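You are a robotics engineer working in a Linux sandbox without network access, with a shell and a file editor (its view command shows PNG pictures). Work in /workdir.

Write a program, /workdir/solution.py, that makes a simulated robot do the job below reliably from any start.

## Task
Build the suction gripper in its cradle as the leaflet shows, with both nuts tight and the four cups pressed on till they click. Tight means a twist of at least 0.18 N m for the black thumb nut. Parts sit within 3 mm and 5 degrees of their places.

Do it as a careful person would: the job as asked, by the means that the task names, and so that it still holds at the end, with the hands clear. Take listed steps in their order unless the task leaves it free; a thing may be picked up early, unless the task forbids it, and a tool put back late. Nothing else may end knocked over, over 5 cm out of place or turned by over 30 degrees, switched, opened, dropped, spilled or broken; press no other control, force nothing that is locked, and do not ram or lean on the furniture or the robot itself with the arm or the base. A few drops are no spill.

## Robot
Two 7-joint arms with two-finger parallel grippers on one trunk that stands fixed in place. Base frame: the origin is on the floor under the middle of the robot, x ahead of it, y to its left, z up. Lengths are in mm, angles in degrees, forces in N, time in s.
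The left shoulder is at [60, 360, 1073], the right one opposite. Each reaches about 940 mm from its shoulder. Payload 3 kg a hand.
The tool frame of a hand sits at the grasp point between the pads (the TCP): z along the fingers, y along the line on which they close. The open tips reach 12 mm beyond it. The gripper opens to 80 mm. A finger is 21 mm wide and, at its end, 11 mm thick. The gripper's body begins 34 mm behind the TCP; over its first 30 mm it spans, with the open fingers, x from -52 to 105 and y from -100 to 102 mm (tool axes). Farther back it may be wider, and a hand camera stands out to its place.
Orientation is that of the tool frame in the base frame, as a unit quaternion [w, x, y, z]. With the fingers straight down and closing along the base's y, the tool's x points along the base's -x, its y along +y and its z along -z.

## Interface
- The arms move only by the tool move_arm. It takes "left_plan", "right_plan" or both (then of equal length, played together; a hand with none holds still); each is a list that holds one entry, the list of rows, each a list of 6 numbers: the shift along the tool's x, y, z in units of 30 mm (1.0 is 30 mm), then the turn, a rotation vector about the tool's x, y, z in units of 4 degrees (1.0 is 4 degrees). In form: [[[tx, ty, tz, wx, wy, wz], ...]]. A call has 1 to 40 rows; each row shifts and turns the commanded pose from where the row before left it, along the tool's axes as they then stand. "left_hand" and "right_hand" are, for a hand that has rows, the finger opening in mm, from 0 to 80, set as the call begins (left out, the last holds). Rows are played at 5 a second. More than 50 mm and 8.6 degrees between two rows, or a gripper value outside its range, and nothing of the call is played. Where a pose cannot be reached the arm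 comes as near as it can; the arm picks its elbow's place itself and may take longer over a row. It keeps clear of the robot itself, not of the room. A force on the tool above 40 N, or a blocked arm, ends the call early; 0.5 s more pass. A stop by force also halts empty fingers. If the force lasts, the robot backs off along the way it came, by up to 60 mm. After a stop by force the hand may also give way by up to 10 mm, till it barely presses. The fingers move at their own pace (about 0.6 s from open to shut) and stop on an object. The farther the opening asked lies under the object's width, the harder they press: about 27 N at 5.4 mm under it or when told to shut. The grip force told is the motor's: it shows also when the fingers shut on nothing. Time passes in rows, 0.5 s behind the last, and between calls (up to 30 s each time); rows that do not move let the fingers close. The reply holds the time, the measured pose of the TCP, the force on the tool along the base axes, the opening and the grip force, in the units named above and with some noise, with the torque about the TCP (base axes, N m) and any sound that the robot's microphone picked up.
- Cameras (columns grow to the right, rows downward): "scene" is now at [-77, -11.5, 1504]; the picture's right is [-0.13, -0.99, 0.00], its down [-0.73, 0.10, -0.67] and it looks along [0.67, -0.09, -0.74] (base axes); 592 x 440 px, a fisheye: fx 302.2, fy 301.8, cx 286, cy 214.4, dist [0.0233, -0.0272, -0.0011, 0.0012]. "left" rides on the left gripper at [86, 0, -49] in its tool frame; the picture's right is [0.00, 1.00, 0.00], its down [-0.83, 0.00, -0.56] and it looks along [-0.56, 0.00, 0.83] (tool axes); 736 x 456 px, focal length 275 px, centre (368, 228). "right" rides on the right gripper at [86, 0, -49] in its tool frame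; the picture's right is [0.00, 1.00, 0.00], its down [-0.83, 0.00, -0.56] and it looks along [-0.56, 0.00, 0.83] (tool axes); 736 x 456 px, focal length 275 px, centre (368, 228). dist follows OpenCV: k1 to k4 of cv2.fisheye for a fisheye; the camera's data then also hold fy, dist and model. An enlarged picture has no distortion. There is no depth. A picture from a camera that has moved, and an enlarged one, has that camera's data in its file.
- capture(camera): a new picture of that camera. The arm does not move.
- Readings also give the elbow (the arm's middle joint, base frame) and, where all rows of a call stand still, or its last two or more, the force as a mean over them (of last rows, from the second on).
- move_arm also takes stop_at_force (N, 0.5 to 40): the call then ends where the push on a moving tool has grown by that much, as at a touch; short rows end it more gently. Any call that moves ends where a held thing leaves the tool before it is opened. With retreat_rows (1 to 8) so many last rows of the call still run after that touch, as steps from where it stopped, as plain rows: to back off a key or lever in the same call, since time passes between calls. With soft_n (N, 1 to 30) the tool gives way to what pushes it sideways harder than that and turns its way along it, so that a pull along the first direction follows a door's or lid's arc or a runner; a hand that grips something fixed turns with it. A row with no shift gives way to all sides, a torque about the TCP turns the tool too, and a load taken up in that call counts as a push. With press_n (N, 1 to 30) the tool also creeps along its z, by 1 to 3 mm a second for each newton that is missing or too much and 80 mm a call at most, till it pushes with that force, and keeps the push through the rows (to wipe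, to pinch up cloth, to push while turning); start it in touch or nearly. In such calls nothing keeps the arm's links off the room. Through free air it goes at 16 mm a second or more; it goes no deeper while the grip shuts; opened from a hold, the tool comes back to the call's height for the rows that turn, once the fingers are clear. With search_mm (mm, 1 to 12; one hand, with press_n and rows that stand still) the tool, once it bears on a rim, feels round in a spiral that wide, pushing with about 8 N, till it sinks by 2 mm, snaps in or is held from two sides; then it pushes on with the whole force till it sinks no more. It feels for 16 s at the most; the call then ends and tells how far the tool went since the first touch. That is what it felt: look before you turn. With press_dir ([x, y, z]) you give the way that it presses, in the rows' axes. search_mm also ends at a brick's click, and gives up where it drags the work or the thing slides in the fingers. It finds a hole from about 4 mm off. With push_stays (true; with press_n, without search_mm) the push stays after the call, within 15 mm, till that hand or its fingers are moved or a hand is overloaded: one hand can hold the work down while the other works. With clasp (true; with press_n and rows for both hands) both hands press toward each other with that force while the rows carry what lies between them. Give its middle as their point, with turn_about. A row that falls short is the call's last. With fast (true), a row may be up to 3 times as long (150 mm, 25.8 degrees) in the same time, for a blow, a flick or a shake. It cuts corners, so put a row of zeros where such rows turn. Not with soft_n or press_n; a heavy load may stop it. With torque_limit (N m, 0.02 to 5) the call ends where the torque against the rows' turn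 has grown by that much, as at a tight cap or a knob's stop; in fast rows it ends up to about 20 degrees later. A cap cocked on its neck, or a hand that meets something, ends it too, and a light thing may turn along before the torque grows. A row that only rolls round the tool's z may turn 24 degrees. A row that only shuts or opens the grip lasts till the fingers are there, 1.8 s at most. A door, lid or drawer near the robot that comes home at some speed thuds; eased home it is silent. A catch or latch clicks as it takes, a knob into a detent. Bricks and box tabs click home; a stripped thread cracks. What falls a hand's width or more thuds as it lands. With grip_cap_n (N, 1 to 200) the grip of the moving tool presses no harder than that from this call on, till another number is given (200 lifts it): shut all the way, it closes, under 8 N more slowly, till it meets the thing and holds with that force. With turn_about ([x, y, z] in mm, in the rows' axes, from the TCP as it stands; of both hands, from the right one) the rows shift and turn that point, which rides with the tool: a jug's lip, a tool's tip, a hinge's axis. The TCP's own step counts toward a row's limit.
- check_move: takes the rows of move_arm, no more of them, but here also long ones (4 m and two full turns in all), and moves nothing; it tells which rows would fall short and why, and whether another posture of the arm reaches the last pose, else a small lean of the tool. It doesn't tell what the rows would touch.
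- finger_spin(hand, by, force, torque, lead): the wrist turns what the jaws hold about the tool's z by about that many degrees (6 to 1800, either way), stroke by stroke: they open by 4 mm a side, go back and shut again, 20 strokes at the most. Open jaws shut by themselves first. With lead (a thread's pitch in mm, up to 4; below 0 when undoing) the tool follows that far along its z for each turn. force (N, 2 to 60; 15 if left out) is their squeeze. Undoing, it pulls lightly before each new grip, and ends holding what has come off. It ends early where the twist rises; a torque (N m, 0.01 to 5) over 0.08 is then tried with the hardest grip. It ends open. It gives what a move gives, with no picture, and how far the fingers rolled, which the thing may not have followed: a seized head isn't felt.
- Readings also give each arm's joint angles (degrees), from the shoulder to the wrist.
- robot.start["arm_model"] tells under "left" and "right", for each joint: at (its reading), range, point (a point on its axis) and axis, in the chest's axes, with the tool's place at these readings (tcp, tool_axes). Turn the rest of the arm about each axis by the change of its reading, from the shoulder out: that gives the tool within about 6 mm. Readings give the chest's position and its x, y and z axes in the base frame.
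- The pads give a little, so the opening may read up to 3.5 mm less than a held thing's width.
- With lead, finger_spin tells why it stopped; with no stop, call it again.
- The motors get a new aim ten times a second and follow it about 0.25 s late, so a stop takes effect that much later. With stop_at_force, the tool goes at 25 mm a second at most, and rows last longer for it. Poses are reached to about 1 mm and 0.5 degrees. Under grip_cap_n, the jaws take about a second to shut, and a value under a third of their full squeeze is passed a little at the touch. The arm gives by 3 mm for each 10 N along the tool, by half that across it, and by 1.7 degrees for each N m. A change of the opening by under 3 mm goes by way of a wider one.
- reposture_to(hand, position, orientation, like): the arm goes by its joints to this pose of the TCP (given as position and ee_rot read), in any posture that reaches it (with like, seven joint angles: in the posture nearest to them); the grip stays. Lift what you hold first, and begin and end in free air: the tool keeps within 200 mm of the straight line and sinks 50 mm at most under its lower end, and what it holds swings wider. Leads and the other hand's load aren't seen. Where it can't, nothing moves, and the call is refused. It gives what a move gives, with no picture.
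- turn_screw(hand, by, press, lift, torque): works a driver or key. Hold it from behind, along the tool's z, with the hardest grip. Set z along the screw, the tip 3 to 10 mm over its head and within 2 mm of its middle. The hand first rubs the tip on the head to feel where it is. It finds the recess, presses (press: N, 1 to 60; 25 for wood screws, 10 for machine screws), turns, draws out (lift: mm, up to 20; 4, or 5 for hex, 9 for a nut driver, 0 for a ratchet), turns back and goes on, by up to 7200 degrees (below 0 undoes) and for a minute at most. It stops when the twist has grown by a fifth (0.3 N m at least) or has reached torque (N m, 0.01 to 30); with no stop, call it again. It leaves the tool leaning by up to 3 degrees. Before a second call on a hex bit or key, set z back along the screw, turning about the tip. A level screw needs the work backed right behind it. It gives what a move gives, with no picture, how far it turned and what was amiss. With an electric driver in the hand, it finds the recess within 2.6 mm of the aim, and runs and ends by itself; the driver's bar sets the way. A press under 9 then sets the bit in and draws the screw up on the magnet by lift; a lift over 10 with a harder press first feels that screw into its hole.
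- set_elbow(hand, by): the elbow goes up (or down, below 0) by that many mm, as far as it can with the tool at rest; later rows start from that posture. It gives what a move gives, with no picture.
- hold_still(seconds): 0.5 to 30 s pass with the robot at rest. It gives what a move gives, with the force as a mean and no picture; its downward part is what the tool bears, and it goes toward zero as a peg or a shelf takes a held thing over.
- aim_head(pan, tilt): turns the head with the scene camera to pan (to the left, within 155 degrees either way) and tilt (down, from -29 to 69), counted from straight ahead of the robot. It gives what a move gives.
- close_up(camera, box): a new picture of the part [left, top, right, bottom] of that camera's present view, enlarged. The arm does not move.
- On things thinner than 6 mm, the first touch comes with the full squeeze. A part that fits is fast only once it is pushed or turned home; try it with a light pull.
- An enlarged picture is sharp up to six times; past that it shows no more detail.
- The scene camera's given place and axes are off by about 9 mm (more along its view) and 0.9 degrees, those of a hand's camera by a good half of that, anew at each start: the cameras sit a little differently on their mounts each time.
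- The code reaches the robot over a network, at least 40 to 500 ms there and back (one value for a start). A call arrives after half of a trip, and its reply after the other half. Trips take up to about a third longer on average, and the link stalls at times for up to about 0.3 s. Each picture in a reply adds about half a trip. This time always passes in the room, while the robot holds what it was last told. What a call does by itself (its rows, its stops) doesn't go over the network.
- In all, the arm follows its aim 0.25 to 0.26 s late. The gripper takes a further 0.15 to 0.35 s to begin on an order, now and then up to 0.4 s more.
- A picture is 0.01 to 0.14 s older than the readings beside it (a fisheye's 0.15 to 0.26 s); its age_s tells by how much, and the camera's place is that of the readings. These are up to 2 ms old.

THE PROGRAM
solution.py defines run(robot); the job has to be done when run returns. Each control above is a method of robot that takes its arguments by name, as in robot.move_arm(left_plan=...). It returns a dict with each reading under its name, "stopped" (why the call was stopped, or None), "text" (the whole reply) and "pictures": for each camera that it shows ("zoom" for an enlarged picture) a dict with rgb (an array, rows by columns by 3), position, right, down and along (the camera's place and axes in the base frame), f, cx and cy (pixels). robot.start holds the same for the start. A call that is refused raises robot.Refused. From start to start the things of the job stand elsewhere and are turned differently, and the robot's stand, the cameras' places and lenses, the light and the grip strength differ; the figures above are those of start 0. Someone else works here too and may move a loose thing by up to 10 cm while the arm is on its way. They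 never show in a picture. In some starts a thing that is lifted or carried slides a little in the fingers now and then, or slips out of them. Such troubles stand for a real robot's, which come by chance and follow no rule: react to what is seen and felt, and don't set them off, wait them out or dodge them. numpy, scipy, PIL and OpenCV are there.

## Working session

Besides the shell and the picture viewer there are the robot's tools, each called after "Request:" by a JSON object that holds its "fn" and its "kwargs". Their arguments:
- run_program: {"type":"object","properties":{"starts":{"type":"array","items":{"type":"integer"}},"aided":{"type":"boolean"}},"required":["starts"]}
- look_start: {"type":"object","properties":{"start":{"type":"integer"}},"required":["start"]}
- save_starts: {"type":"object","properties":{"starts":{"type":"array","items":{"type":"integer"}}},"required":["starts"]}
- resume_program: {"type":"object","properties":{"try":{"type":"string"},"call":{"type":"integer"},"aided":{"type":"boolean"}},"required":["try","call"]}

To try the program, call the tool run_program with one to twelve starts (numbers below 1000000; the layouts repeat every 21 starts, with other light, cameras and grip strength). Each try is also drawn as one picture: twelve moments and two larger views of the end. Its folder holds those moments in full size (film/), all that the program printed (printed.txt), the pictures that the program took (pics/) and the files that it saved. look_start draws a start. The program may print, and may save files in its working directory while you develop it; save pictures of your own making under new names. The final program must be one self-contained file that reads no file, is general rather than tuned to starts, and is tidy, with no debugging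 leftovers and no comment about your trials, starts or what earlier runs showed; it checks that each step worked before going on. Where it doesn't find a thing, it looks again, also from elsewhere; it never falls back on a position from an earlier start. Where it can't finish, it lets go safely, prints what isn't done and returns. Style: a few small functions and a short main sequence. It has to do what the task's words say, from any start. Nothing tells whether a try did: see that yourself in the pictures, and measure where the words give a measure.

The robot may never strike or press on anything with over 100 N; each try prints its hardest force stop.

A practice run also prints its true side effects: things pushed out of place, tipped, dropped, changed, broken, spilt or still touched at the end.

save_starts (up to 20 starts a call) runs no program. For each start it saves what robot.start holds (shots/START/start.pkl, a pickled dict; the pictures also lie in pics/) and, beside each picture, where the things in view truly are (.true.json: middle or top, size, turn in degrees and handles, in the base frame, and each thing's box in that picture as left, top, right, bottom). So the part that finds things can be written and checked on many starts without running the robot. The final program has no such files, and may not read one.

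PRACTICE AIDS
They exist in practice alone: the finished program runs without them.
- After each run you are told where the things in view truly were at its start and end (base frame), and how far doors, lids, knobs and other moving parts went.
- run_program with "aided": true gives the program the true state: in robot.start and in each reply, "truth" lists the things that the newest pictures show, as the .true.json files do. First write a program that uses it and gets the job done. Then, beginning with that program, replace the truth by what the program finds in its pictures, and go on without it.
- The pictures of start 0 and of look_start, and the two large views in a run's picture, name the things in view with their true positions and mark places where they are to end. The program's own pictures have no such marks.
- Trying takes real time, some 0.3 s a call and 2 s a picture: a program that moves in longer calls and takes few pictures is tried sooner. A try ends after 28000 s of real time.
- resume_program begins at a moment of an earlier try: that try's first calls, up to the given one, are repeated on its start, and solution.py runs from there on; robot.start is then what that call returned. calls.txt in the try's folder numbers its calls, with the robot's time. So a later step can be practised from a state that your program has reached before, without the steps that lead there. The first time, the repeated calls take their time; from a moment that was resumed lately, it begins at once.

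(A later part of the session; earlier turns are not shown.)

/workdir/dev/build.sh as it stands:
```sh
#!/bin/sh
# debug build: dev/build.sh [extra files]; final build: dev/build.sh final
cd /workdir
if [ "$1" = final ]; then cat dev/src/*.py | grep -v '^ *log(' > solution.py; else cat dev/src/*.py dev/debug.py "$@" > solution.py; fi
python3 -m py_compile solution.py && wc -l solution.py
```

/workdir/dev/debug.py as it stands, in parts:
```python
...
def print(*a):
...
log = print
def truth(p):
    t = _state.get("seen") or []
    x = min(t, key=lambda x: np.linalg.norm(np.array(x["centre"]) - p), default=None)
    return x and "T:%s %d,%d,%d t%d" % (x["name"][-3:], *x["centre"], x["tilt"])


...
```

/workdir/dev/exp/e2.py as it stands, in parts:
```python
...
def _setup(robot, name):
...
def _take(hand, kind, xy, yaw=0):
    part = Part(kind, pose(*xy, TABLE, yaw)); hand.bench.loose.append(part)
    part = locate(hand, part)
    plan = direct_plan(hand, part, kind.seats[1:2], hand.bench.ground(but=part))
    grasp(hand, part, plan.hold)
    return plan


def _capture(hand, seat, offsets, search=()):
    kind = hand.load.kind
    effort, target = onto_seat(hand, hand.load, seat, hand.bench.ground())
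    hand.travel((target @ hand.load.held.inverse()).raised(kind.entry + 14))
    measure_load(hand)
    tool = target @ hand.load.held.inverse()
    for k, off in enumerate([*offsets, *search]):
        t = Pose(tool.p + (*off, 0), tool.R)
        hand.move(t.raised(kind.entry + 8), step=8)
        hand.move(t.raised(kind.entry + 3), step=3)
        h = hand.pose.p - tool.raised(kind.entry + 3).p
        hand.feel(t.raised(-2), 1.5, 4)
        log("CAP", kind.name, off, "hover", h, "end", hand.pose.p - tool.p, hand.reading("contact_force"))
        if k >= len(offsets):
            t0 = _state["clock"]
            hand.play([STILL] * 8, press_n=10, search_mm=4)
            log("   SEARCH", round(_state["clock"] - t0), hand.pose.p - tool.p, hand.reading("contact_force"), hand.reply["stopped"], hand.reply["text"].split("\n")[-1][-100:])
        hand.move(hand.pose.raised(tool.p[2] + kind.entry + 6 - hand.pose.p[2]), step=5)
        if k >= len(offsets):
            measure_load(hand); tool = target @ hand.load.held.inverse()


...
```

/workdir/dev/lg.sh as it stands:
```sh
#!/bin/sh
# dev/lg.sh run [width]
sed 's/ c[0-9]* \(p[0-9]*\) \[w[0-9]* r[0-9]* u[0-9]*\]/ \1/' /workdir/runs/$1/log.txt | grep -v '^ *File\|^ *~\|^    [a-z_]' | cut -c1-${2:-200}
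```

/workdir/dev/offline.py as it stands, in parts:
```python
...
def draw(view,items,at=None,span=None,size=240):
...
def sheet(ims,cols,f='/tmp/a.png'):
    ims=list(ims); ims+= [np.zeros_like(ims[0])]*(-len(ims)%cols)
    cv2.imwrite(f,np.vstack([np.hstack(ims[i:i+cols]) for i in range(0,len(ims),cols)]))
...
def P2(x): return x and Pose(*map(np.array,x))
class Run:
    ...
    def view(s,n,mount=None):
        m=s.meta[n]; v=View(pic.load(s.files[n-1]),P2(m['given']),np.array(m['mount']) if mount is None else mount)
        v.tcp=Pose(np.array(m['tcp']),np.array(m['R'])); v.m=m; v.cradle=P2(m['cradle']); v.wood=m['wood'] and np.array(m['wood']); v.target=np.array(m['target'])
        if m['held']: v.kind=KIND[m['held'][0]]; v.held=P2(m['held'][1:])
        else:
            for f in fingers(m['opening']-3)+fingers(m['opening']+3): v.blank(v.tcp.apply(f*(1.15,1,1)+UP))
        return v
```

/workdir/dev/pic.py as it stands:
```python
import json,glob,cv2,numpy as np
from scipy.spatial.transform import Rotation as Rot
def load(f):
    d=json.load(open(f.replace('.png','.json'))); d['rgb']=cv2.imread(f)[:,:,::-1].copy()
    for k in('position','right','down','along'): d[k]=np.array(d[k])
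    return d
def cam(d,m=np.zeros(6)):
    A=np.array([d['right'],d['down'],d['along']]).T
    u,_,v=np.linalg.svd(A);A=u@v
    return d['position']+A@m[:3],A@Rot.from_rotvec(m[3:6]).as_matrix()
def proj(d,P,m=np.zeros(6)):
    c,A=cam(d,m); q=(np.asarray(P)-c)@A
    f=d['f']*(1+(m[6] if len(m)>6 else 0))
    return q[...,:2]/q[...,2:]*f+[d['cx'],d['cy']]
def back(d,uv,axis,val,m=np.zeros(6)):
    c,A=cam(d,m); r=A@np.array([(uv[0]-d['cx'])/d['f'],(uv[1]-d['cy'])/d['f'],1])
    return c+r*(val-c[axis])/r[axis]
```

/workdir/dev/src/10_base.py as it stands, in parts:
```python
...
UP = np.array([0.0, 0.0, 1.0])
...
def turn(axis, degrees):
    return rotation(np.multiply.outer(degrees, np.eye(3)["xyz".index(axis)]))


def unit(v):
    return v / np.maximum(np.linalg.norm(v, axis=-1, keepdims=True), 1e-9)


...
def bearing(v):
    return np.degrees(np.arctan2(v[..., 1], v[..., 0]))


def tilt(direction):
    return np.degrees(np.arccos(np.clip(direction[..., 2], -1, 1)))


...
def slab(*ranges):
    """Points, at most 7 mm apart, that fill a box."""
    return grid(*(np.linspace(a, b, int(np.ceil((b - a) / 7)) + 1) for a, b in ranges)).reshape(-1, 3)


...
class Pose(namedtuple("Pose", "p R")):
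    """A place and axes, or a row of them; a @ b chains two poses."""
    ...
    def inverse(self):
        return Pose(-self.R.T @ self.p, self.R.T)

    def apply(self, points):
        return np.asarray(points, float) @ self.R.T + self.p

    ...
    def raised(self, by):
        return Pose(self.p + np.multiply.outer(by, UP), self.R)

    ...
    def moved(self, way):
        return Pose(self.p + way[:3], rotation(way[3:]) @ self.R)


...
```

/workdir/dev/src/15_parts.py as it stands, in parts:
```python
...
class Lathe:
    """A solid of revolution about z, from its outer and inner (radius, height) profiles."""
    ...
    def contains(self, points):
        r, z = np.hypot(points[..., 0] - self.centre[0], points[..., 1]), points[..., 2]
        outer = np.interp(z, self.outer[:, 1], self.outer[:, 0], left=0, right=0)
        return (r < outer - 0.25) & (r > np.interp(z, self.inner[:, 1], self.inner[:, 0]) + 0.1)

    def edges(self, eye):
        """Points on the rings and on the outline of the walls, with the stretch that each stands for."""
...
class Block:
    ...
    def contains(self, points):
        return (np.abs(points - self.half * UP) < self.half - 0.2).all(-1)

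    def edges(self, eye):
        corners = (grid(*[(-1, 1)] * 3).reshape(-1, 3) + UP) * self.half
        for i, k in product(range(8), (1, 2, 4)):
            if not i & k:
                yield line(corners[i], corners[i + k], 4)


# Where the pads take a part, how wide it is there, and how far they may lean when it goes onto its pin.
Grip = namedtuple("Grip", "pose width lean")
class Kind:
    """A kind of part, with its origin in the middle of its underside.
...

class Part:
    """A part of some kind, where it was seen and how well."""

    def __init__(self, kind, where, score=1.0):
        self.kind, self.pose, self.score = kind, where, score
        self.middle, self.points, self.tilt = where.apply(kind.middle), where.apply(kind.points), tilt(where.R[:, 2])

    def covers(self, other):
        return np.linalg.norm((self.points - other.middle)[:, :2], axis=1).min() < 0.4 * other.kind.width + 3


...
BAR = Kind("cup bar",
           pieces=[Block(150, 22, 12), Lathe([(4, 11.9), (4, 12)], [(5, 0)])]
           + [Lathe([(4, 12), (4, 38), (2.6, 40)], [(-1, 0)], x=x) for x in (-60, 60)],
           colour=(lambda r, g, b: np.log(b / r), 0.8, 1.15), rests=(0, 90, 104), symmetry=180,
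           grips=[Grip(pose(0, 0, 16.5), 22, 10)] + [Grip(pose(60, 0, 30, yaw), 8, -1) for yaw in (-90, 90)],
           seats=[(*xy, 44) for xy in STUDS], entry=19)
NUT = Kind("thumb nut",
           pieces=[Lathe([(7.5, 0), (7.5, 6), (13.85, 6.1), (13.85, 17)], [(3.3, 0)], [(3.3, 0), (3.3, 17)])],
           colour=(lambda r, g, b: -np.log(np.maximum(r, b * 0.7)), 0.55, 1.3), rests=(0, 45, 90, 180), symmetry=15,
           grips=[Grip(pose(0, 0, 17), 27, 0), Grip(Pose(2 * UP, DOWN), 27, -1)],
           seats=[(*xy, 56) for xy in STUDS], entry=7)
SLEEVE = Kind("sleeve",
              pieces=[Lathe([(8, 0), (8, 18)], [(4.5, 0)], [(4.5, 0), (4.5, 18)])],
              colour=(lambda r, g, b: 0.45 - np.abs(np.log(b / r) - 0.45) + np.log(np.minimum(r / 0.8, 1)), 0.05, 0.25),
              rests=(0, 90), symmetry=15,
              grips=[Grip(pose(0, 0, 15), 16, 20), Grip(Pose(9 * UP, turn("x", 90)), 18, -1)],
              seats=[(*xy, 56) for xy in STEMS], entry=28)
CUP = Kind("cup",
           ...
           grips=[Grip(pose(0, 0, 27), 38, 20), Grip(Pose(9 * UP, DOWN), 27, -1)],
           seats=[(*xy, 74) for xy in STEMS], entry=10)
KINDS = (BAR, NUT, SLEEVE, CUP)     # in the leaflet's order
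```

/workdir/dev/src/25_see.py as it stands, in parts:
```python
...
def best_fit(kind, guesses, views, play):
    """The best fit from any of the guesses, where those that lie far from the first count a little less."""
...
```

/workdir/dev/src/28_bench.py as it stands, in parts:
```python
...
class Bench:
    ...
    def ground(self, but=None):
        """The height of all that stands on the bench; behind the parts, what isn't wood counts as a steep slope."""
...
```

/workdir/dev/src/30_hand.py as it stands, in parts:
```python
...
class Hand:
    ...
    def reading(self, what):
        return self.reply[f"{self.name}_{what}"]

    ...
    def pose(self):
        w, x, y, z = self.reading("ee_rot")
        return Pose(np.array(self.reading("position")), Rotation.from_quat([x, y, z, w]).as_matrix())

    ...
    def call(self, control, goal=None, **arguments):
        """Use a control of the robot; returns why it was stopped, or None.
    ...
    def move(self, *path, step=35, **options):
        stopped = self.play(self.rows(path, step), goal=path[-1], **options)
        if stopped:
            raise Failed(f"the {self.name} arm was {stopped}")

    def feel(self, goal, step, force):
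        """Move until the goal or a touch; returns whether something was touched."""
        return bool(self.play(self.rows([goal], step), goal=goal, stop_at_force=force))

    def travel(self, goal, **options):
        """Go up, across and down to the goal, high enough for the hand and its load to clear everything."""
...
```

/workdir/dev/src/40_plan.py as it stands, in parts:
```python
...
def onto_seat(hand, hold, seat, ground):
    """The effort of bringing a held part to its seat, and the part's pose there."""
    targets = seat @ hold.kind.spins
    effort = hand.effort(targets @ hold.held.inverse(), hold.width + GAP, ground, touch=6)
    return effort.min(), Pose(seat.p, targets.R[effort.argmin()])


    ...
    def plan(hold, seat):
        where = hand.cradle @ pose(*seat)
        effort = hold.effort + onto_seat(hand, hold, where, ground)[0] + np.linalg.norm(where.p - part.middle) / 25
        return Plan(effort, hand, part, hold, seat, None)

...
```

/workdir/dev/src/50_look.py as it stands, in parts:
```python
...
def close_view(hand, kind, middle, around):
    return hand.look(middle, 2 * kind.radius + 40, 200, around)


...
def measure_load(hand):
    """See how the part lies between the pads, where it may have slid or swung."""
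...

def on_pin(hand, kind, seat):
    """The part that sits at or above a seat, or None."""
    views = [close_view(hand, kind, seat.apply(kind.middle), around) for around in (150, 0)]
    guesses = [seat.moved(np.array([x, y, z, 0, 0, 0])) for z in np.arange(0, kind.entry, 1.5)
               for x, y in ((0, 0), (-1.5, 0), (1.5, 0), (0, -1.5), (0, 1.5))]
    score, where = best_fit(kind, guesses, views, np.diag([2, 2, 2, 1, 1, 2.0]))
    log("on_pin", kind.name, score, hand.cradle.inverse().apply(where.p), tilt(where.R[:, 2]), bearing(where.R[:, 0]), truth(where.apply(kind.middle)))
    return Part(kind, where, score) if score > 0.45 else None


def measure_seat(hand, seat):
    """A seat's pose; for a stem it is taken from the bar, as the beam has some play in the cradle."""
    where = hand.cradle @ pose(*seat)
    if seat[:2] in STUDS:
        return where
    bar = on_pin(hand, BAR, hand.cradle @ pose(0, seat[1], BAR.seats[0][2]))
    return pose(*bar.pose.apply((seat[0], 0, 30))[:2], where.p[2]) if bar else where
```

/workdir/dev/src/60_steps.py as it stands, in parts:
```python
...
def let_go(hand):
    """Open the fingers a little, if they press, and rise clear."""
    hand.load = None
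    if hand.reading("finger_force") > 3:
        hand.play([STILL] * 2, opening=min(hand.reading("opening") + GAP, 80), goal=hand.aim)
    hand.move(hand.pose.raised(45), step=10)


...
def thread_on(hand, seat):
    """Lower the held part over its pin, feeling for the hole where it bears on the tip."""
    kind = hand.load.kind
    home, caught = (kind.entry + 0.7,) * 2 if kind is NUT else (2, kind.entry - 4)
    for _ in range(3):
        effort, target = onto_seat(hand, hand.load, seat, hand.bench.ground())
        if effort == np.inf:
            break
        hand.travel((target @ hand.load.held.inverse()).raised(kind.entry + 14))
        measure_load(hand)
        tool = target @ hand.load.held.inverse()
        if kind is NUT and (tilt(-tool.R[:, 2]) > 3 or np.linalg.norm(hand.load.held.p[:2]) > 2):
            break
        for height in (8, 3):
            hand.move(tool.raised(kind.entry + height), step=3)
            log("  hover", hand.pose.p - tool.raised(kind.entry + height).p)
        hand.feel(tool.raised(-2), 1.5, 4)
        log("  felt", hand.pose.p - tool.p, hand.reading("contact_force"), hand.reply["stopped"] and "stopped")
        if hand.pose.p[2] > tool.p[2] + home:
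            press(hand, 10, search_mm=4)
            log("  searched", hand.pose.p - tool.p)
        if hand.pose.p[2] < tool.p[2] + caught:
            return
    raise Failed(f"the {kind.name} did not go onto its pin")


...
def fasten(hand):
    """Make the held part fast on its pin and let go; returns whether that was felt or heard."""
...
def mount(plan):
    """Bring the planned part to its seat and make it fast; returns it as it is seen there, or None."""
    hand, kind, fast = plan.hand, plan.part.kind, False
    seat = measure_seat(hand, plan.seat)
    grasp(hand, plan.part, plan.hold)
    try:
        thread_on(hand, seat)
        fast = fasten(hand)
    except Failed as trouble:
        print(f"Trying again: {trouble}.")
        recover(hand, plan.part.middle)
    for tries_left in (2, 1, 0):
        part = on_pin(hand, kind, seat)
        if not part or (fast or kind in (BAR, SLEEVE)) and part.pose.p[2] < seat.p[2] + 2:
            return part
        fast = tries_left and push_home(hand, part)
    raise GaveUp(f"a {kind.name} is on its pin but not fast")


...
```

```bash
cd /workdir; R=$(ls runs | tail -1 | cut -d_ -f1); for s in 22 43 2; do echo == $s; dev/lg.sh ${R}_start$s 220; done
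```

```text
== 22
  38 p5 TRACK [(0.10,-0.40,0.60) (0.20,-0.70,0.10) (-1.00,0.80,0.30) (0.60,-0.30,0.00) (0.70,0.70,0.50)]
  48 p5 TRACK [(1.30,0.50,-3.30) (0.50,1.30,-1.20) (0.30,-0.30,-0.20) (0.20,1.10,0.20) (0.30,-0.10,1.00)]
  60 p5 TRACK [(-1.60,-1.20,0.70) (-0.40,-0.20,-0.40) (0.30,-0.20,0.30) (-0.40,0.60,-0.80) (-0.80,-0.30,0.10)]
  68 p5 TRACK [(0.10,0.80,1.00) (0.00,-0.50,0.10) (0.80,0.40,0.60) (0.70,-0.10,-0.70) (0.90,0.10,0.30)]
  77 p5 TRACK [(-1.00,0.50,-0.50) (-0.40,0.30,0.90) (-0.50,-0.80,1.00) (-0.30,-0.60,0.60) (-0.30,-0.60,-1.00)]
  87 p5 TRACK [(-0.30,-1.60,-1.80) (0.70,-0.60,-0.30) (0.60,0.20,0.00) (-0.30,0.40,-0.50) (-0.20,0.50,0.60)]
  99 p5 TRACK [(0.20,0.70,1.50) (0.20,0.60,0.80) (0.10,0.60,-0.50) (0.10,0.50,0.20) (0.00,-0.40,0.10)]
 107 p5 TRACK [(-1.70,-0.50,-1.10) (0.30,-1.60,0.70) (-0.20,0.70,0.70) (0.50,-0.40,-0.40) (0.90,0.00,-1.10)]
== 43
  39 p7 locate cup bar 0.74 2 [653.28 284.63 759.23] 0.99 T:bar 654,284,760 t0
  44 p8 unmoved 0.75 [ 0.55  0.05 -0.19] T:bar 654,284,760 t0
  49 p8 grasp [-0.17 -0.94  0.43] None
  51 p8 shut 21.20 37.50 [0.50 -0.50 0.00]
  57 p9 load 0.70 [ 0.04  0.01  0.12 -0.16 -0.3  -0.03] [713.91 160.66 835.42] T:bar 714,161,836 t0
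  60 p9   hover [-0.08 -0.11 -0.71]
  62 p9   hover [ 0.02 -0.71 -0.01]
  66 p9   felt [ 0.52 -0.11  1.59] [-0.10 -0.50 -1.10] stopped
  82 p11 on_pin cup bar 0.65 [ 0.4  78.14 43.42] 0.19 -0.42 T:bar 714,161,804 t0
  95 p13 on_pin cup bar 0.72 [ 0.31 78.34 43.68] 0.27 -0.52 T:bar 714,161,804 t0
 107 p15 locate sleeve 0.86 2 [632.51 437.28 747.47] 0.17 T:eve 632,437,749 t0
 114 p16 unmoved 0.91 [0.07 0.02 0.09] T:eve 632,437,749 t0
 119 p16 grasp [ 0.35  0.39 -0.3 ] None
 120 p16 shut 14.90 37.70 [-0.40 0.50 -0.40]
 124 p17 load 0.91 [-0.02 -0.08 -1.27 -0.11 -0.02 -0.  ] [655.61 160.83 846.13] T:eve 656,160,847 t0
 127 p17   hover [-0.11 -0.48 -0.8 ]
 129 p17   hover [0.09 0.22 0.1 ]
 134 p17   felt [0.39 0.72 0.4 ] [0.00 -0.30 0.20] stopped
 148 p19 on_pin sleeve 0.80 [-58.78  79.03  55.93] 0.17 -0.00 T:eve 655,162,805 t0
 159 p21 locate thumb nut 0.69 2 [611.39 333.38 746.49] 1.23 T:nut 611,333,748 t0
 165 p22 unmoved 0.75 [ 0.06 -0.14  0.16] T:nut 611,333,748 t0
 170 p22 grasp [-0.14 -0.12 -0.11] None
 171 p22 shut 26.90 37.70 [-0.40 0.30 0.00]
 175 p23 load 0.76 [-0.05  0.07 -1.33  0.01  1.03 -0.  ] [714.1  160.99 825.82] T:nut 714,161,827 t0
 181 p23 CAP thumb nut (0,0) hover [0.07 0.28 0.1 ] end [0.27 0.28 6.3 ] [0.00 -0.80 0.20]
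 187 p23 CAP thumb nut (1,0) hover [ 1.27  0.28 -0.3 ] end [0.47 0.08 6.2 ] [-1.20 -0.80 0.10]
 193 p23 CAP thumb nut (0,-1) hover [ 0.17 -1.02  0.5 ] end [-0.13 -1.02  6.1 ] [0.30 -0.20 -0.70]
 200 p23 CAP thumb nut (-2,0) hover [-0.63 -1.72  2.1 ] end [-0.93  0.48  6.4 ] [3.00 -1.80 -1.20]
 207 p23 CAP thumb nut (0,2) hover [-0.93  1.58  2.2 ] end [-0.93  1.28  6.1 ] [1.70 -4.20 -5.00]
 213 p23 CAP thumb nut (3,0) hover [0.77 0.28 1.2 ] end [0.97 0.08 7.7 ] [-0.60 -0.80 -2.70]
 219 p23 CAP thumb nut (0,-3) hover [ 0.17 -2.62  1.8 ] end [ 0.87 -1.82  7.7 ] [0.10 -0.40 -2.50]
 225 p23 CAP thumb nut (-4,0) hover [-1.33 -2.52  2.7 ] end [-1.53 -1.12 10.6 ] [0.60 -2.60 -5.30]
 232 p23 CAP thumb nut (0,0) hover [ 0.27 -1.22  1.4 ] end [0.17 1.28 6.5 ] [0.50 -1.10 0.30]
 238 p23 CAP thumb nut (3.50,0) hover [ 0.87 -0.92  2.  ] end [0.97 0.28 9.  ] [-1.60 0.50 -0.40]
 255 p23    ! stopped in row 8 (left hand): it sank and bears again, or is held from two sides; the commanded pose is now the measured one
 255 p23    SEARCH 17 [-1.63  5.58  1.7 ] [0.50 -0.70 0.60] stopped in row 8 (left hand): it sank and bears again, or is held from two sides; the commanded pose is now the measured one and): it sank and bears again, or i
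 256 p24 load 0.77 [-0.97  0.05  1.36  0.09 -3.37 -0.  ] [712.25 164.1  811.08] T:nut 712,164,812 t3
 260 p25 load 0.74 [ 0.21 -0.07  0.49  0.02  1.44  0.  ] [714.15 162.58 826.26] T:nut 714,162,827 t3
 263 p25   hover [0.2  0.52 1.53]
 264 p25   hover [-0.    0.52  5.53]
 266 p25   felt [ 0.3   0.22 15.73] [0.10 1.00 -2.40] stopped
 271 p25    ! stopped in row 8 (left hand): it sank and bears again, or is held from two sides; the commanded pose is now the measured one
 271 p25   press 10 {'search_mm': 4} [710.2 164.9 817. ] [0.30 -1.00 -1.40]
 271 p25   searched [-3.5   3.72  4.23]
 285 p27 on_pin thumb nut 0.48 [-0.26 80.08 55.52] 0.03 -0.07 T:bar 713,163,804 t3
 288 p28 unmoved 0.42 [-0.48 -0.24 -0.03] T:bar 713,163,804 t3
 293 p28 grasp [-0.25 -0.06 -0.25] None
 295 p28 shut 26.60 38.00 [-1.20 -0.30 1.20]
 360 p28 spin 1070.00 None [713.4 160.5 811.1]
 423 p28 spin 900.00 None [713.1 160.5 808.8]
 466 p28 spin 184.00 the twist at the wrist rose to the torque asked for [713.5 161.2 810.2]
 468 p28 home True
 478 p30 on_pin thumb nut 0.66 [-1.23 77.64 55.64] 0.24 -0.07 T:bar 713,160,804 t0
== 2
  36 p7 locate cup bar 0.71 2 [642.78 253.5  759.23] 0.25 T:bar 643,253,760 t0
  42 p8 unmoved 0.74 [0.1  0.01 0.42] T:bar 643,253,760 t0
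  46 p8 grasp [ 0.32 -0.12 -0.17] None
  48 p8 shut 21.40 23.00 [0.60 0.10 0.70]
  52 p9 load 0.68 [ 0.01  0.03 -0.6  -0.22  0.39 -0.07] [714.45  18.56 837.13] T:bar 715,19,837 t0
  56 p9   hover [0.38 0.14 0.88]
  57 p9   hover [-0.62  0.24  0.08]
  61 p9   felt [0.08 0.24 1.08] [0.50 0.10 0.10] stopped
  69 p9 PROBE (-25,-40) True [-24.21 -39.72 -29.71] [-0.20 0.60 1.10] [0.01 -0.02 0.02]
  73 p9 PROBE (-35,-40) True [-35.62 -39.97 -36.37] [0.00 -0.90 0.00] [0.00 -0.01 -0.02]
  78 p9 PROBE (-45,-40) True [-45.32 -38.99 -48.85] [0.50 -0.50 0.30] [0.02 0.03 -0.01]
  83 p9 PROBE (-55,-40) True [-55.15 -40.27 -53.93] [0.20 -0.80 0.00] [0.00 -0.01 -0.03]
  88 p9 PROBE (-35,-70) True [-35.08 -69.93 -36.24] [-0.50 -0.20 -0.80] [0.02 0.00 0.02]
  92 p9 PROBE (-45,-70) True [-44.81 -69.04 -46.19] [-0.20 0.10 0.80] [0.00 0.00 0.01]
  97 p9 PROBE (-28,-95) True [-27.79 -94.73 -34.18] [-0.10 0.10 0.30] [-0.11 -0.06 -0.02]
 102 p9 PROBE (-38,-95) True [-39.03 -93.92 -54.88] [1.00 -0.60 0.80] [-0.02 -0.03 0.03]
 107 p9 PROBE (-45,-24) True [-44.95 -24.26 -57.21] [0.30 0.60 -0.10] [0.02 -0.02 0.01]
 112 p9 PROBE (-45,0) True [-44.33   1.02 -44.98] [0.40 -0.10 0.50] [0.03 -0.02 0.01]
 117 p9 PROBE (-60,0) True [-60.05   0.14 -53.76] [-0.30 -0.90 0.60] [0.00 -0.01 0.02]
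 128 p9 PROBE (25,40) True [ 24.6   39.86 -32.26] [0.30 0.40 -0.50] [0.03 -0.03 0.00]
 132 p9 PROBE (35,40) True [ 35.4   39.96 -44.61] [-1.30 -0.10 0.80] [-0.04 -0.05 -0.04]
 138 p9 PROBE (45,40) True [ 45.61  40.48 -57.86] [-0.30 0.20 -0.40] [-0.04 0.00 0.00]
 144 p9 PROBE (60,40) False [ 60.46  38.96 -69.02] [-0.60 0.30 -0.90] [-0.04 -0.04 -0.03]
 149 p9 PROBE (35,70) True [ 34.8   69.9  -45.26] [0.70 0.50 -0.90] [-0.01 0.00 -0.04]
 154 p9 PROBE (45,70) True [ 44.96  70.21 -53.47] [0.90 -0.70 0.30] [0.01 -0.03 -0.01]
 160 p9 PROBE (80,28) False [ 80.3   28.28 -69.53] [0.30 -0.10 0.60] [-0.02 0.01 0.01]
 166 p9 PROBE (100,28) False [100.05  28.65 -68.33] [-0.40 -0.40 0.10] [0.02 -0.01 0.00]
 173 p9 PROBE (60,0) False [ 59.78  -0.08 -69.08] [0.40 1.40 0.10] [-0.02 0.02 0.03]
 178 p9 PROBE (90,0) True [ 90.11  -0.1  -50.46] [-0.70 1.00 0.20] [0.01 0.04 -0.03]
 184 p9 PROBE (110,0) False [109.84   0.12 -68.38] [-0.20 -0.40 0.50] [0.01 -0.05 0.03]
```

```bash
cd /workdir
python3 - <<'E'
def sub(f,a,b,n=1):
    s=open(f).read(); assert a in s,(f,a); open(f,'w').write(s.replace(a,b,n))
f='dev/src/30_hand.py'
s=open(f).read()
a=s.index('PALM = ');b=s.index('GAP = ')
s=s[:a]+'''PALM = np.vstack([slab(x, (-y, y), (z, z)) for x, y, z in (       # the underside of the body and the camera
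    ((-25, 25), 103, -34), ((-34, -30), 103, -38), ((-44, -39), 85, -46), ((-53, -39), 17, -41),
    ((29, 33), 103, -45), ((39, 44), 85, -53), ((70, 100), 17, -48), ((108, 116), 17, -66))])
'''+s[b:]
open(f,'w').write(s)
E
cat > /tmp/q.py <<'E'
exec(open('/workdir/dev/offline.py').read())
def PIN(low): return Kind("stud",[Lathe([(3,low),(3,62.4),(2.4,63)],[(-1,0)])],None,(0,),15,[Grip(0,6,0)],[],0)
ims=[]
for run,sets in (('015_start43',[((10,11),56),((12,13),56),((2,3,4,5),44)]),('012_start2',[((33,34),56),((39,40),56),((2,3,4,5),44),((16,17,18,19),44)]),('012_start1',[((39,40),56),((33,34),44),((2,3,4,5),44)])):
    r=Run(run)
    for ns,low in sets:
        m=r.meta[ns[-1]+1]; vs=[r.view(n,np.array(m['mount'])) for n in ns]; c=P2(m['cradle']); k=PIN(low)
        for y in (-78,78):
            if len(ns)==2 and np.linalg.norm((c.apply((0,y,0))-vs[0].target)[:2])>20: continue
            seat=c@pose(0,y,0)
            g=[seat.moved(np.array([x,y_,0,0,0,0])) for x in (0,-1.5,1.5) for y_ in (0,-1.5,1.5)]
            sc,w=best_fit(k,g,vs,np.diag([2,2,.3,.1,.1,.1]))
            print(run,ns,low,y,round(sc,2),seat.inverse().apply(w.apply((0,0,60))))
            ims+=[draw(v,[(k,w,'%.2f'%sc)],w.apply((0,0,56)),34,200) for v in vs[:2]]
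sheet(ims,10)
E
OMP_NUM_THREADS=1 python3 /tmp/q.py
```

```text
015_start43 (10, 11) 56 78 0.61 [ 0.29 -0.04 59.88]
015_start43 (12, 13) 56 78 0.65 [ 0.23  0.15 59.91]
015_start43 (2, 3, 4, 5) 44 -78 0.67 [-0.   -0.72 60.09]
015_start43 (2, 3, 4, 5) 44 78 0.7 [-0.16  0.52 59.97]
012_start2 (33, 34) 56 -78 0.41 [-2.13  2.08 60.  ]
012_start2 (39, 40) 56 78 0.36 [-1.74 -2.33 60.01]
012_start2 (2, 3, 4, 5) 44 -78 0.62 [-0.12 -0.75 59.97]
012_start2 (2, 3, 4, 5) 44 78 0.67 [-0.33  0.51 59.98]
012_start2 (16, 17, 18, 19) 44 -78 0.66 [-0.22 -0.48 60.01]
012_start2 (16, 17, 18, 19) 44 78 0.67 [-0.1   0.42 60.01]
012_start1 (39, 40) 56 78 0.62 [-0.42  0.56 59.98]
012_start1 (33, 34) 44 -78 0.56 [-0.76  0.35 60.06]
012_start1 (2, 3, 4, 5) 44 -78 0.58 [-0.08 -0.47 59.94]
012_start1 (2, 3, 4, 5) 44 78 0.61 [-0.43  0.38 60.05]
```

View /tmp/a.png

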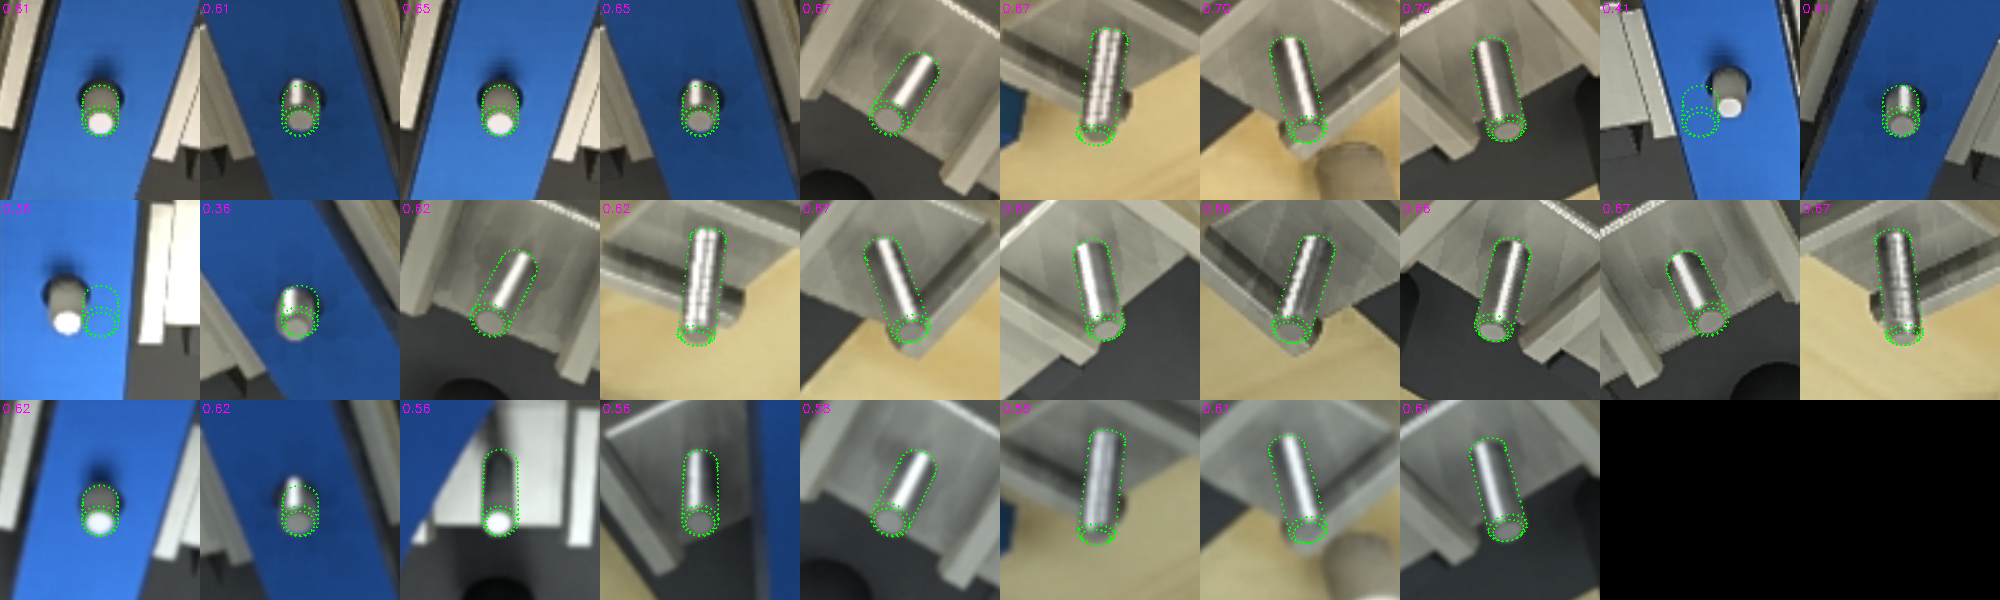

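```bash
cd /workdir && python3 - <<'E'
def sub(f,a,b,n=1):
    s=open(f).read(); assert a in s,(f,a); open(f,'w').write(s.replace(a,b,n))
f='dev/src/15_parts.py'
s=open(f).read()
a=s.index('# Where the pads take');b=s.index('class Part:')
s=s[:a]+'''class Shape:
    """A thing made of solids, with its origin in the middle of its underside."""

    def __init__(self, pieces):
        self.pieces = pieces
        self.hulls = [np.vstack([points for points, _ in piece.edges(1e4 * UP)]) for piece in pieces]
        self.points = np.vstack(self.hulls)
        self.height = self.points[:, 2].max()
        self.middle = self.height / 2 * UP
        self.radius = np.linalg.norm(self.points - self.middle, axis=1).max()

    def crosses(self, points, rays, steps):
        """Whether the ray from each point passes through the thing, in its own axes."""
        sight = points[:, None] + rays[:, None] * steps[:, None]
        return np.any([piece.contains(sight).any(1) for piece in self.pieces], 0)

    def outline(self, where, view, pieces=None):
        """The edge points that the camera sees, the directions across them and their lengths."""
        eye = where.inverse().apply(view.camera.p)
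        points, stretches = map(np.vstack, zip(*(e for piece in self.pieces[:pieces] for e in piece.edges(eye))))
        rays = unit(eye - points)
        across = np.cross(rays, stretches)
        length = np.linalg.norm(across, axis=1)
        seen = ~self.crosses(points, rays, np.geomspace(0.6, 40, 30)) & (length > 0.3)
        return where.apply(points[seen]), unit(across[seen]) @ where.R.T, length[seen]


def stud(height):
    return Lathe([(3, 0), (3, height - 1), (2, height)], [(-1, 0)])


def stem(low, high, x=0.0):
    return Lathe([(4, low), (4, high - 2), (2.6, high)], [(-1, 0)], x=x)


# Where the pads take a part, how wide it is there, and how far they may lean when it goes onto its pin.
Grip = namedtuple("Grip", "pose width lean")


class Kind(Shape):
    """A kind of part.

    colour: a measure of red, green and blue, relative to the bench's, and the range in which it tells the part
    rests: the tilts at which it can lie; symmetry: the turn about its axis after which it is the same
    seats: its places in the cradle; pin: what stands above such a place
    """

    def __init__(self, name, pieces, colour, rests, symmetry, grips, seats, pin):
        super().__init__(pieces)
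        self.name, self.colour, self.rests, self.seats, self.pin = name, colour, rests, seats, Shape([pin])
        self.grips, self.width = grips, grips[0].width
        self.spins = Pose(np.zeros(3), turn("z", np.arange(0, 360, symmetry)))

    def likeness(self, colours, wood):
        """How much these colours are the part's: 0 and 1 are the ends of the telling range."""
        measure, low, high = self.colour
        return (measure(*np.moveaxis((colours + 3) / wood, -1, 0)) - low) / (high - low)

    def resting(self, R, x, y, floor):
        """The part turned by R, with its middle over x, y and its lowest point on the floor."""
        place = (np.array([x, y, 0]) - R @ self.middle) * (1, 1, 0)
        return Pose(place, R).raised(floor - (R[..., 2, :] @ self.points.T).min(-1))


'''+s[b:]
s=s.replace('''Lathe([(4, 11.9), (4, 12)], [(5, 0)])]
           + [Lathe([(4, 12), (4, 38), (2.6, 40)], [(-1, 0)], x=x) for x in (-60, 60)],''','''Lathe([(4, 11.9), (4, 12)], [(5, 0)]), stem(12, 40, -60), stem(12, 40, 60)],''')
s=s.replace('entry=19','pin=stud(19)').replace('entry=7','pin=stud(7)').replace('entry=28','pin=stem(0, 28)').replace('entry=10','pin=stem(0, 10)')
open(f,'w').write(s)
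f='dev/src/50_look.py'
s=open(f).read()
a=s.index('def on_pin')
s=s[:a]+'''def on_pin(hand, kind, seat):
    """The part that sits at or above a seat, or None."""
    views = [close_view(hand, kind, seat.apply(kind.middle), around) for around in (150, 0)]
    guesses = [seat @ pose(x, y, z) for z in np.arange(0, kind.pin.height, 1.5)
               for x, y in ((0, 0), (-1.5, 0), (1.5, 0), (0, -1.5), (0, 1.5))]
    score, where = best_fit(kind, guesses, views, np.diag([2, 2, 2, 1, 1, 2.0]))
    log("on_pin", kind.name, score, hand.cradle.inverse().apply(where.p), tilt(where.R[:, 2]), bearing(where.R[:, 0]), truth(where.apply(kind.middle)))
    return Part(kind, where, score) if score > 0.45 else None


def measure_seat(hand, kind, seat):
    """A seat's pose, from its pin: the beam has some play in the cradle, and so has a bar between its ribs."""
    seat, tip = hand.cradle @ pose(*seat), kind.pin.height * UP
    views = [close_view(hand, kind.pin, seat.apply(kind.pin.middle), around) for around in (0, 130)]
    guesses = [seat @ pose(x, y, 0) for x, y in product((0, -1.5, 1.5, -3, 3), repeat=2)]
    score, where = best_fit(kind.pin, guesses, views, np.diag([2, 2, 0.5, 0.1, 0.1, 0.1]))
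    log("seat", score, seat.inverse().apply(where.apply(tip)) - tip)
    return Pose(np.r_[where.apply(tip)[:2], seat.p[2]], seat.R) if score > 0.4 else seat
'''
open(f,'w').write(s)
f='dev/src/60_steps.py'
s=open(f).read()
s=s.replace('    kind = hand.load.kind\n    home, caught = (kind.entry + 0.7,) * 2 if kind is NUT else (2, kind.entry - 4)','    kind, entry = hand.load.kind, hand.load.kind.pin.height\n    home, caught = (entry + 0.7,) * 2 if kind is NUT else (2, entry - 4)').replace('kind.entry','entry').replace('measure_seat(hand, plan.seat)','measure_seat(hand, kind, plan.seat)')
open(f,'w').write(s)
s=open('dev/exp/e2.py').read()
s=s[:s.index('def _capture')]+'''def _mean(hand):
    hand.call(hand.robot.hold_still, seconds=1.0, goal=hand.aim)
    return np.array(hand.reading("contact_force"))


def _run(robot):
    x = robot.start["left_position"][0]
    d = min(((519.9, (1, 0)), (498.5, (0, 1)), (440.1, (-0.7, -0.7))), key=lambda e: abs(e[0] - x))[1]
    bench, hand = _setup(robot, "left")
    seat = measure_seat(hand, BAR, BAR.seats[1])
    _take(hand, BAR, (654, 284), 57)
    thread_on(hand, seat); let_go(hand)
    bench.mounted.append(on_pin(hand, BAR, seat))
    seat = measure_seat(hand, NUT, NUT.seats[1])
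    _take(hand, NUT, (612, 333))
    effort, target = onto_seat(hand, hand.load, seat, bench.ground())
    hand.travel((target @ hand.load.held.inverse()).raised(21))
    measure_load(hand)
    tool = target @ hand.load.held.inverse()
    for off in (4.5, 3.5, 3, 2.5, 2, 1.5, 1, 0):
        t = Pose(tool.p + (d[0] * off, d[1] * off, 0), tool.R)
        hand.move(t.raised(15), step=8)
        hand.move(t.raised(10), step=3)
        h, f0 = hand.pose.p - tool.p, _mean(hand)
        hand.feel(t.raised(-2), 1.5, 4)
        e = hand.pose.p - tool.p
        hand.move(hand.pose.raised(3), step=2)
        f1 = _mean(hand)
        log("CAP", off, "hover", h, "end", e, "lifted", hand.pose.p - tool.p, "f0", f0, "f1", f1)
        if f1[2] < f0[2] - 1.2:
            hand.feel(t.raised(-2), 1.5, 4)
            break
    log("tight", fasten(hand))
    on_pin(hand, NUT, seat)
    for k in (SLEEVE,):
        for s in (1, 3): measure_seat(hand, k, k.seats[s])
'''
open('dev/exp/e3.py','w').write(s)
E
grep -n "entry" dev/src/*.py; dev/build.sh dev/exp/e3.py
```

```text
dev/src/60_steps.py:54:    kind, entry = hand.load.kind, hand.load.kind.pin.height
dev/src/60_steps.py:55:    home, caught = (entry + 0.7,) * 2 if kind is NUT else (2, entry - 4)
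dev/src/60_steps.py:60:        hand.travel((target @ hand.load.held.inverse()).raised(entry + 14))
dev/src/60_steps.py:66:            hand.move(tool.raised(entry + height), step=3)
dev/src/60_steps.py:67:            log("  hover", hand.pose.p - tool.raised(entry + height).p)
1334 solution.py
```

Request:
{"fn": "run_program", "kwargs": {"starts": [1,22,43], "aided": true}}

```text
start 1: the program ran to its end; ended at 421 s after 114 calls; force stops 0; side effects: none; picture: runs/016_start1/film.png
truly, at the start (base frame, mm): cup bar middle [654.0, 284.0, 760.0], turned -33.0 degrees; white sleeve middle [756.0, 232.0, 749.0], turned -132.0 degrees; white sleeve middle [789.0, 335.0, 757.0], turned 117.0 degrees; cup bar middle [680.0, -96.0, 760.0], turned -89.0 degrees; white sleeve middle [599.0, 34.0, 749.0], turned 48.0 degrees; white sleeve middle [633.0, 437.0, 749.0], turned 156.0 degrees; black thumb nut middle [612.0, 333.0, 748.0], turned -168.0 degrees; orange suction cup middle [875.0, -304.0, 756.0], turned 3.0 degrees; orange suction cup middle [885.0, -171.0, 756.0], turned -5.0 degrees; black thumb nut middle [623.0, -230.0, 748.0], turned -65.0 degrees; orange suction cup middle [702.0, -305.0, 756.0], turned -87.0 degrees; orange suction cup middle [855.0, -89.0, 756.0], turned -85.0 degrees; gripper beam middle [714.0, 83.0, 775.0], turned -90.0 degrees
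truly, at the end (base frame, mm): cup bar middle [712.0, 159.0, 804.0], turned 90.0 degrees; white sleeve middle [756.0, 232.0, 749.0], turned -132.0 degrees; white sleeve middle [789.0, 335.0, 757.0], turned 117.0 degrees; cup bar middle [680.0, -96.0, 760.0], turned -89.0 degrees; white sleeve middle [599.0, 34.0, 749.0], turned 48.0 degrees; white sleeve middle [633.0, 437.0, 749.0], turned 156.0 degrees; black thumb nut middle [713.0, 160.0, 804.0], turned -15.0 degrees; orange suction cup middle [875.0, -304.0, 756.0], turned 3.0 degrees; orange suction cup middle [885.0, -171.0, 756.0], turned -5.0 degrees; black thumb nut middle [623.0, -230.0, 748.0], turned -65.0 degrees; orange suction cup middle [702.0, -305.0, 756.0], turned -87.0 degrees; orange suction cup middle [855.0, -89.0, 756.0], turned -85.0 degrees; gripper beam middle [714.0, 82.0, 775.0], turned -90.0 degrees; gripper leaflet middle [1066.0, 73.0, 873.0], turned -91.0 degrees

start 22: the program ran to its end; ended at 384 s after 92 calls; force stops 0; side effects: none; picture: runs/016_start22/film.png
truly, at the start (base frame, mm): cup bar middle [654.0, 284.0, 760.0], turned -33.0 degrees; white sleeve middle [756.0, 232.0, 749.0], turned -132.0 degrees; white sleeve middle [789.0, 335.0, 757.0], turned 117.0 degrees; cup bar middle [680.0, -96.0, 760.0], turned -89.0 degrees; white sleeve middle [599.0, 34.0, 749.0], turned 48.0 degrees; white sleeve middle [633.0, 437.0, 749.0], turned 156.0 degrees; black thumb nut middle [612.0, 333.0, 748.0], turned -168.0 degrees; orange suction cup middle [875.0, -304.0, 756.0], turned 3.0 degrees; orange suction cup middle [885.0, -171.0, 756.0], turned -5.0 degrees; black thumb nut middle [623.0, -230.0, 748.0], turned -65.0 degrees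; orange suction cup middle [702.0, -305.0, 756.0], turned -87.0 degrees; orange suction cup middle [855.0, -89.0, 756.0], turned -85.0 degrees; gripper beam middle [714.0, 83.0, 775.0], turned -90.0 degrees
truly, at the end (base frame, mm): cup bar middle [713.0, 161.0, 804.0], turned 90.0 degrees; white sleeve middle [756.0, 232.0, 749.0], turned -132.0 degrees; white sleeve middle [789.0, 335.0, 757.0], turned 117.0 degrees; cup bar middle [680.0, -96.0, 760.0], turned -89.0 degrees; white sleeve middle [599.0, 34.0, 749.0], turned 48.0 degrees; white sleeve middle [633.0, 437.0, 749.0], turned 156.0 degrees; black thumb nut middle [714.0, 161.0, 804.0], turned 150.0 degrees; orange suction cup middle [875.0, -304.0, 756.0], turned 3.0 degrees; orange suction cup middle [885.0, -171.0, 756.0], turned -5.0 degrees; black thumb nut middle [623.0, -230.0, 748.0], turned -65.0 degrees; orange suction cup middle [702.0, -305.0, 756.0], turned -87.0 degrees; orange suction cup middle [855.0, -89.0, 756.0], turned -85.0 degrees; gripper beam middle [714.0, 83.0, 775.0], turned -90.0 degrees; gripper leaflet middle [1066.0, 73.0, 873.0], turned -91.0 degrees

start 43: the program ran to its end; ended at 418 s after 114 calls; force stops 0; side effects: none; picture: runs/016_start43/film.png
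truly, at the start (base frame, mm): cup bar middle [654.0, 284.0, 760.0], turned -33.0 degrees; white sleeve middle [755.0, 232.0, 749.0], turned -132.0 degrees; white sleeve middle [788.0, 335.0, 757.0], turned 117.0 degrees; cup bar middle [680.0, -96.0, 760.0], turned -89.0 degrees; white sleeve middle [599.0, 34.0, 749.0], turned 48.0 degrees; white sleeve middle [632.0, 437.0, 749.0], turned 156.0 degrees; black thumb nut middle [611.0, 333.0, 748.0], turned -168.0 degrees; orange suction cup middle [875.0, -304.0, 756.0], turned 3.0 degrees; orange suction cup middle [885.0, -171.0, 756.0], turned -5.0 degrees; black thumb nut middle [623.0, -230.0, 748.0], turned -65.0 degrees; orange suction cup middle [702.0, -305.0, 756.0], turned -87.0 degrees; orange suction cup middle [855.0, -89.0, 756.0], turned -85.0 degrees; gripper beam middle [714.0, 83.0, 775.0], turned -90.0 degrees
truly, at the end (base frame, mm): cup bar middle [715.0, 160.0, 804.0], turned 90.0 degrees; white sleeve middle [755.0, 232.0, 749.0], turned -132.0 degrees; white sleeve middle [788.0, 335.0, 757.0], turned 117.0 degrees; cup bar middle [680.0, -96.0, 760.0], turned -89.0 degrees; white sleeve middle [599.0, 34.0, 749.0], turned 48.0 degrees; white sleeve middle [632.0, 437.0, 749.0], turned 156.0 degrees; black thumb nut middle [714.0, 160.0, 804.0], turned -24.0 degrees; orange suction cup middle [875.0, -304.0, 756.0], turned 3.0 degrees; orange suction cup middle [885.0, -171.0, 756.0], turned -5.0 degrees; black thumb nut middle [623.0, -230.0, 748.0], turned -65.0 degrees; orange suction cup middle [702.0, -305.0, 756.0], turned -87.0 degrees; orange suction cup middle [855.0, -89.0, 756.0], turned -85.0 degrees; gripper beam middle [714.0, 82.0, 775.0], turned -90.0 degrees;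 gripper leaflet middle [1066.0, 73.0, 873.0], turned -91.0 degrees
```

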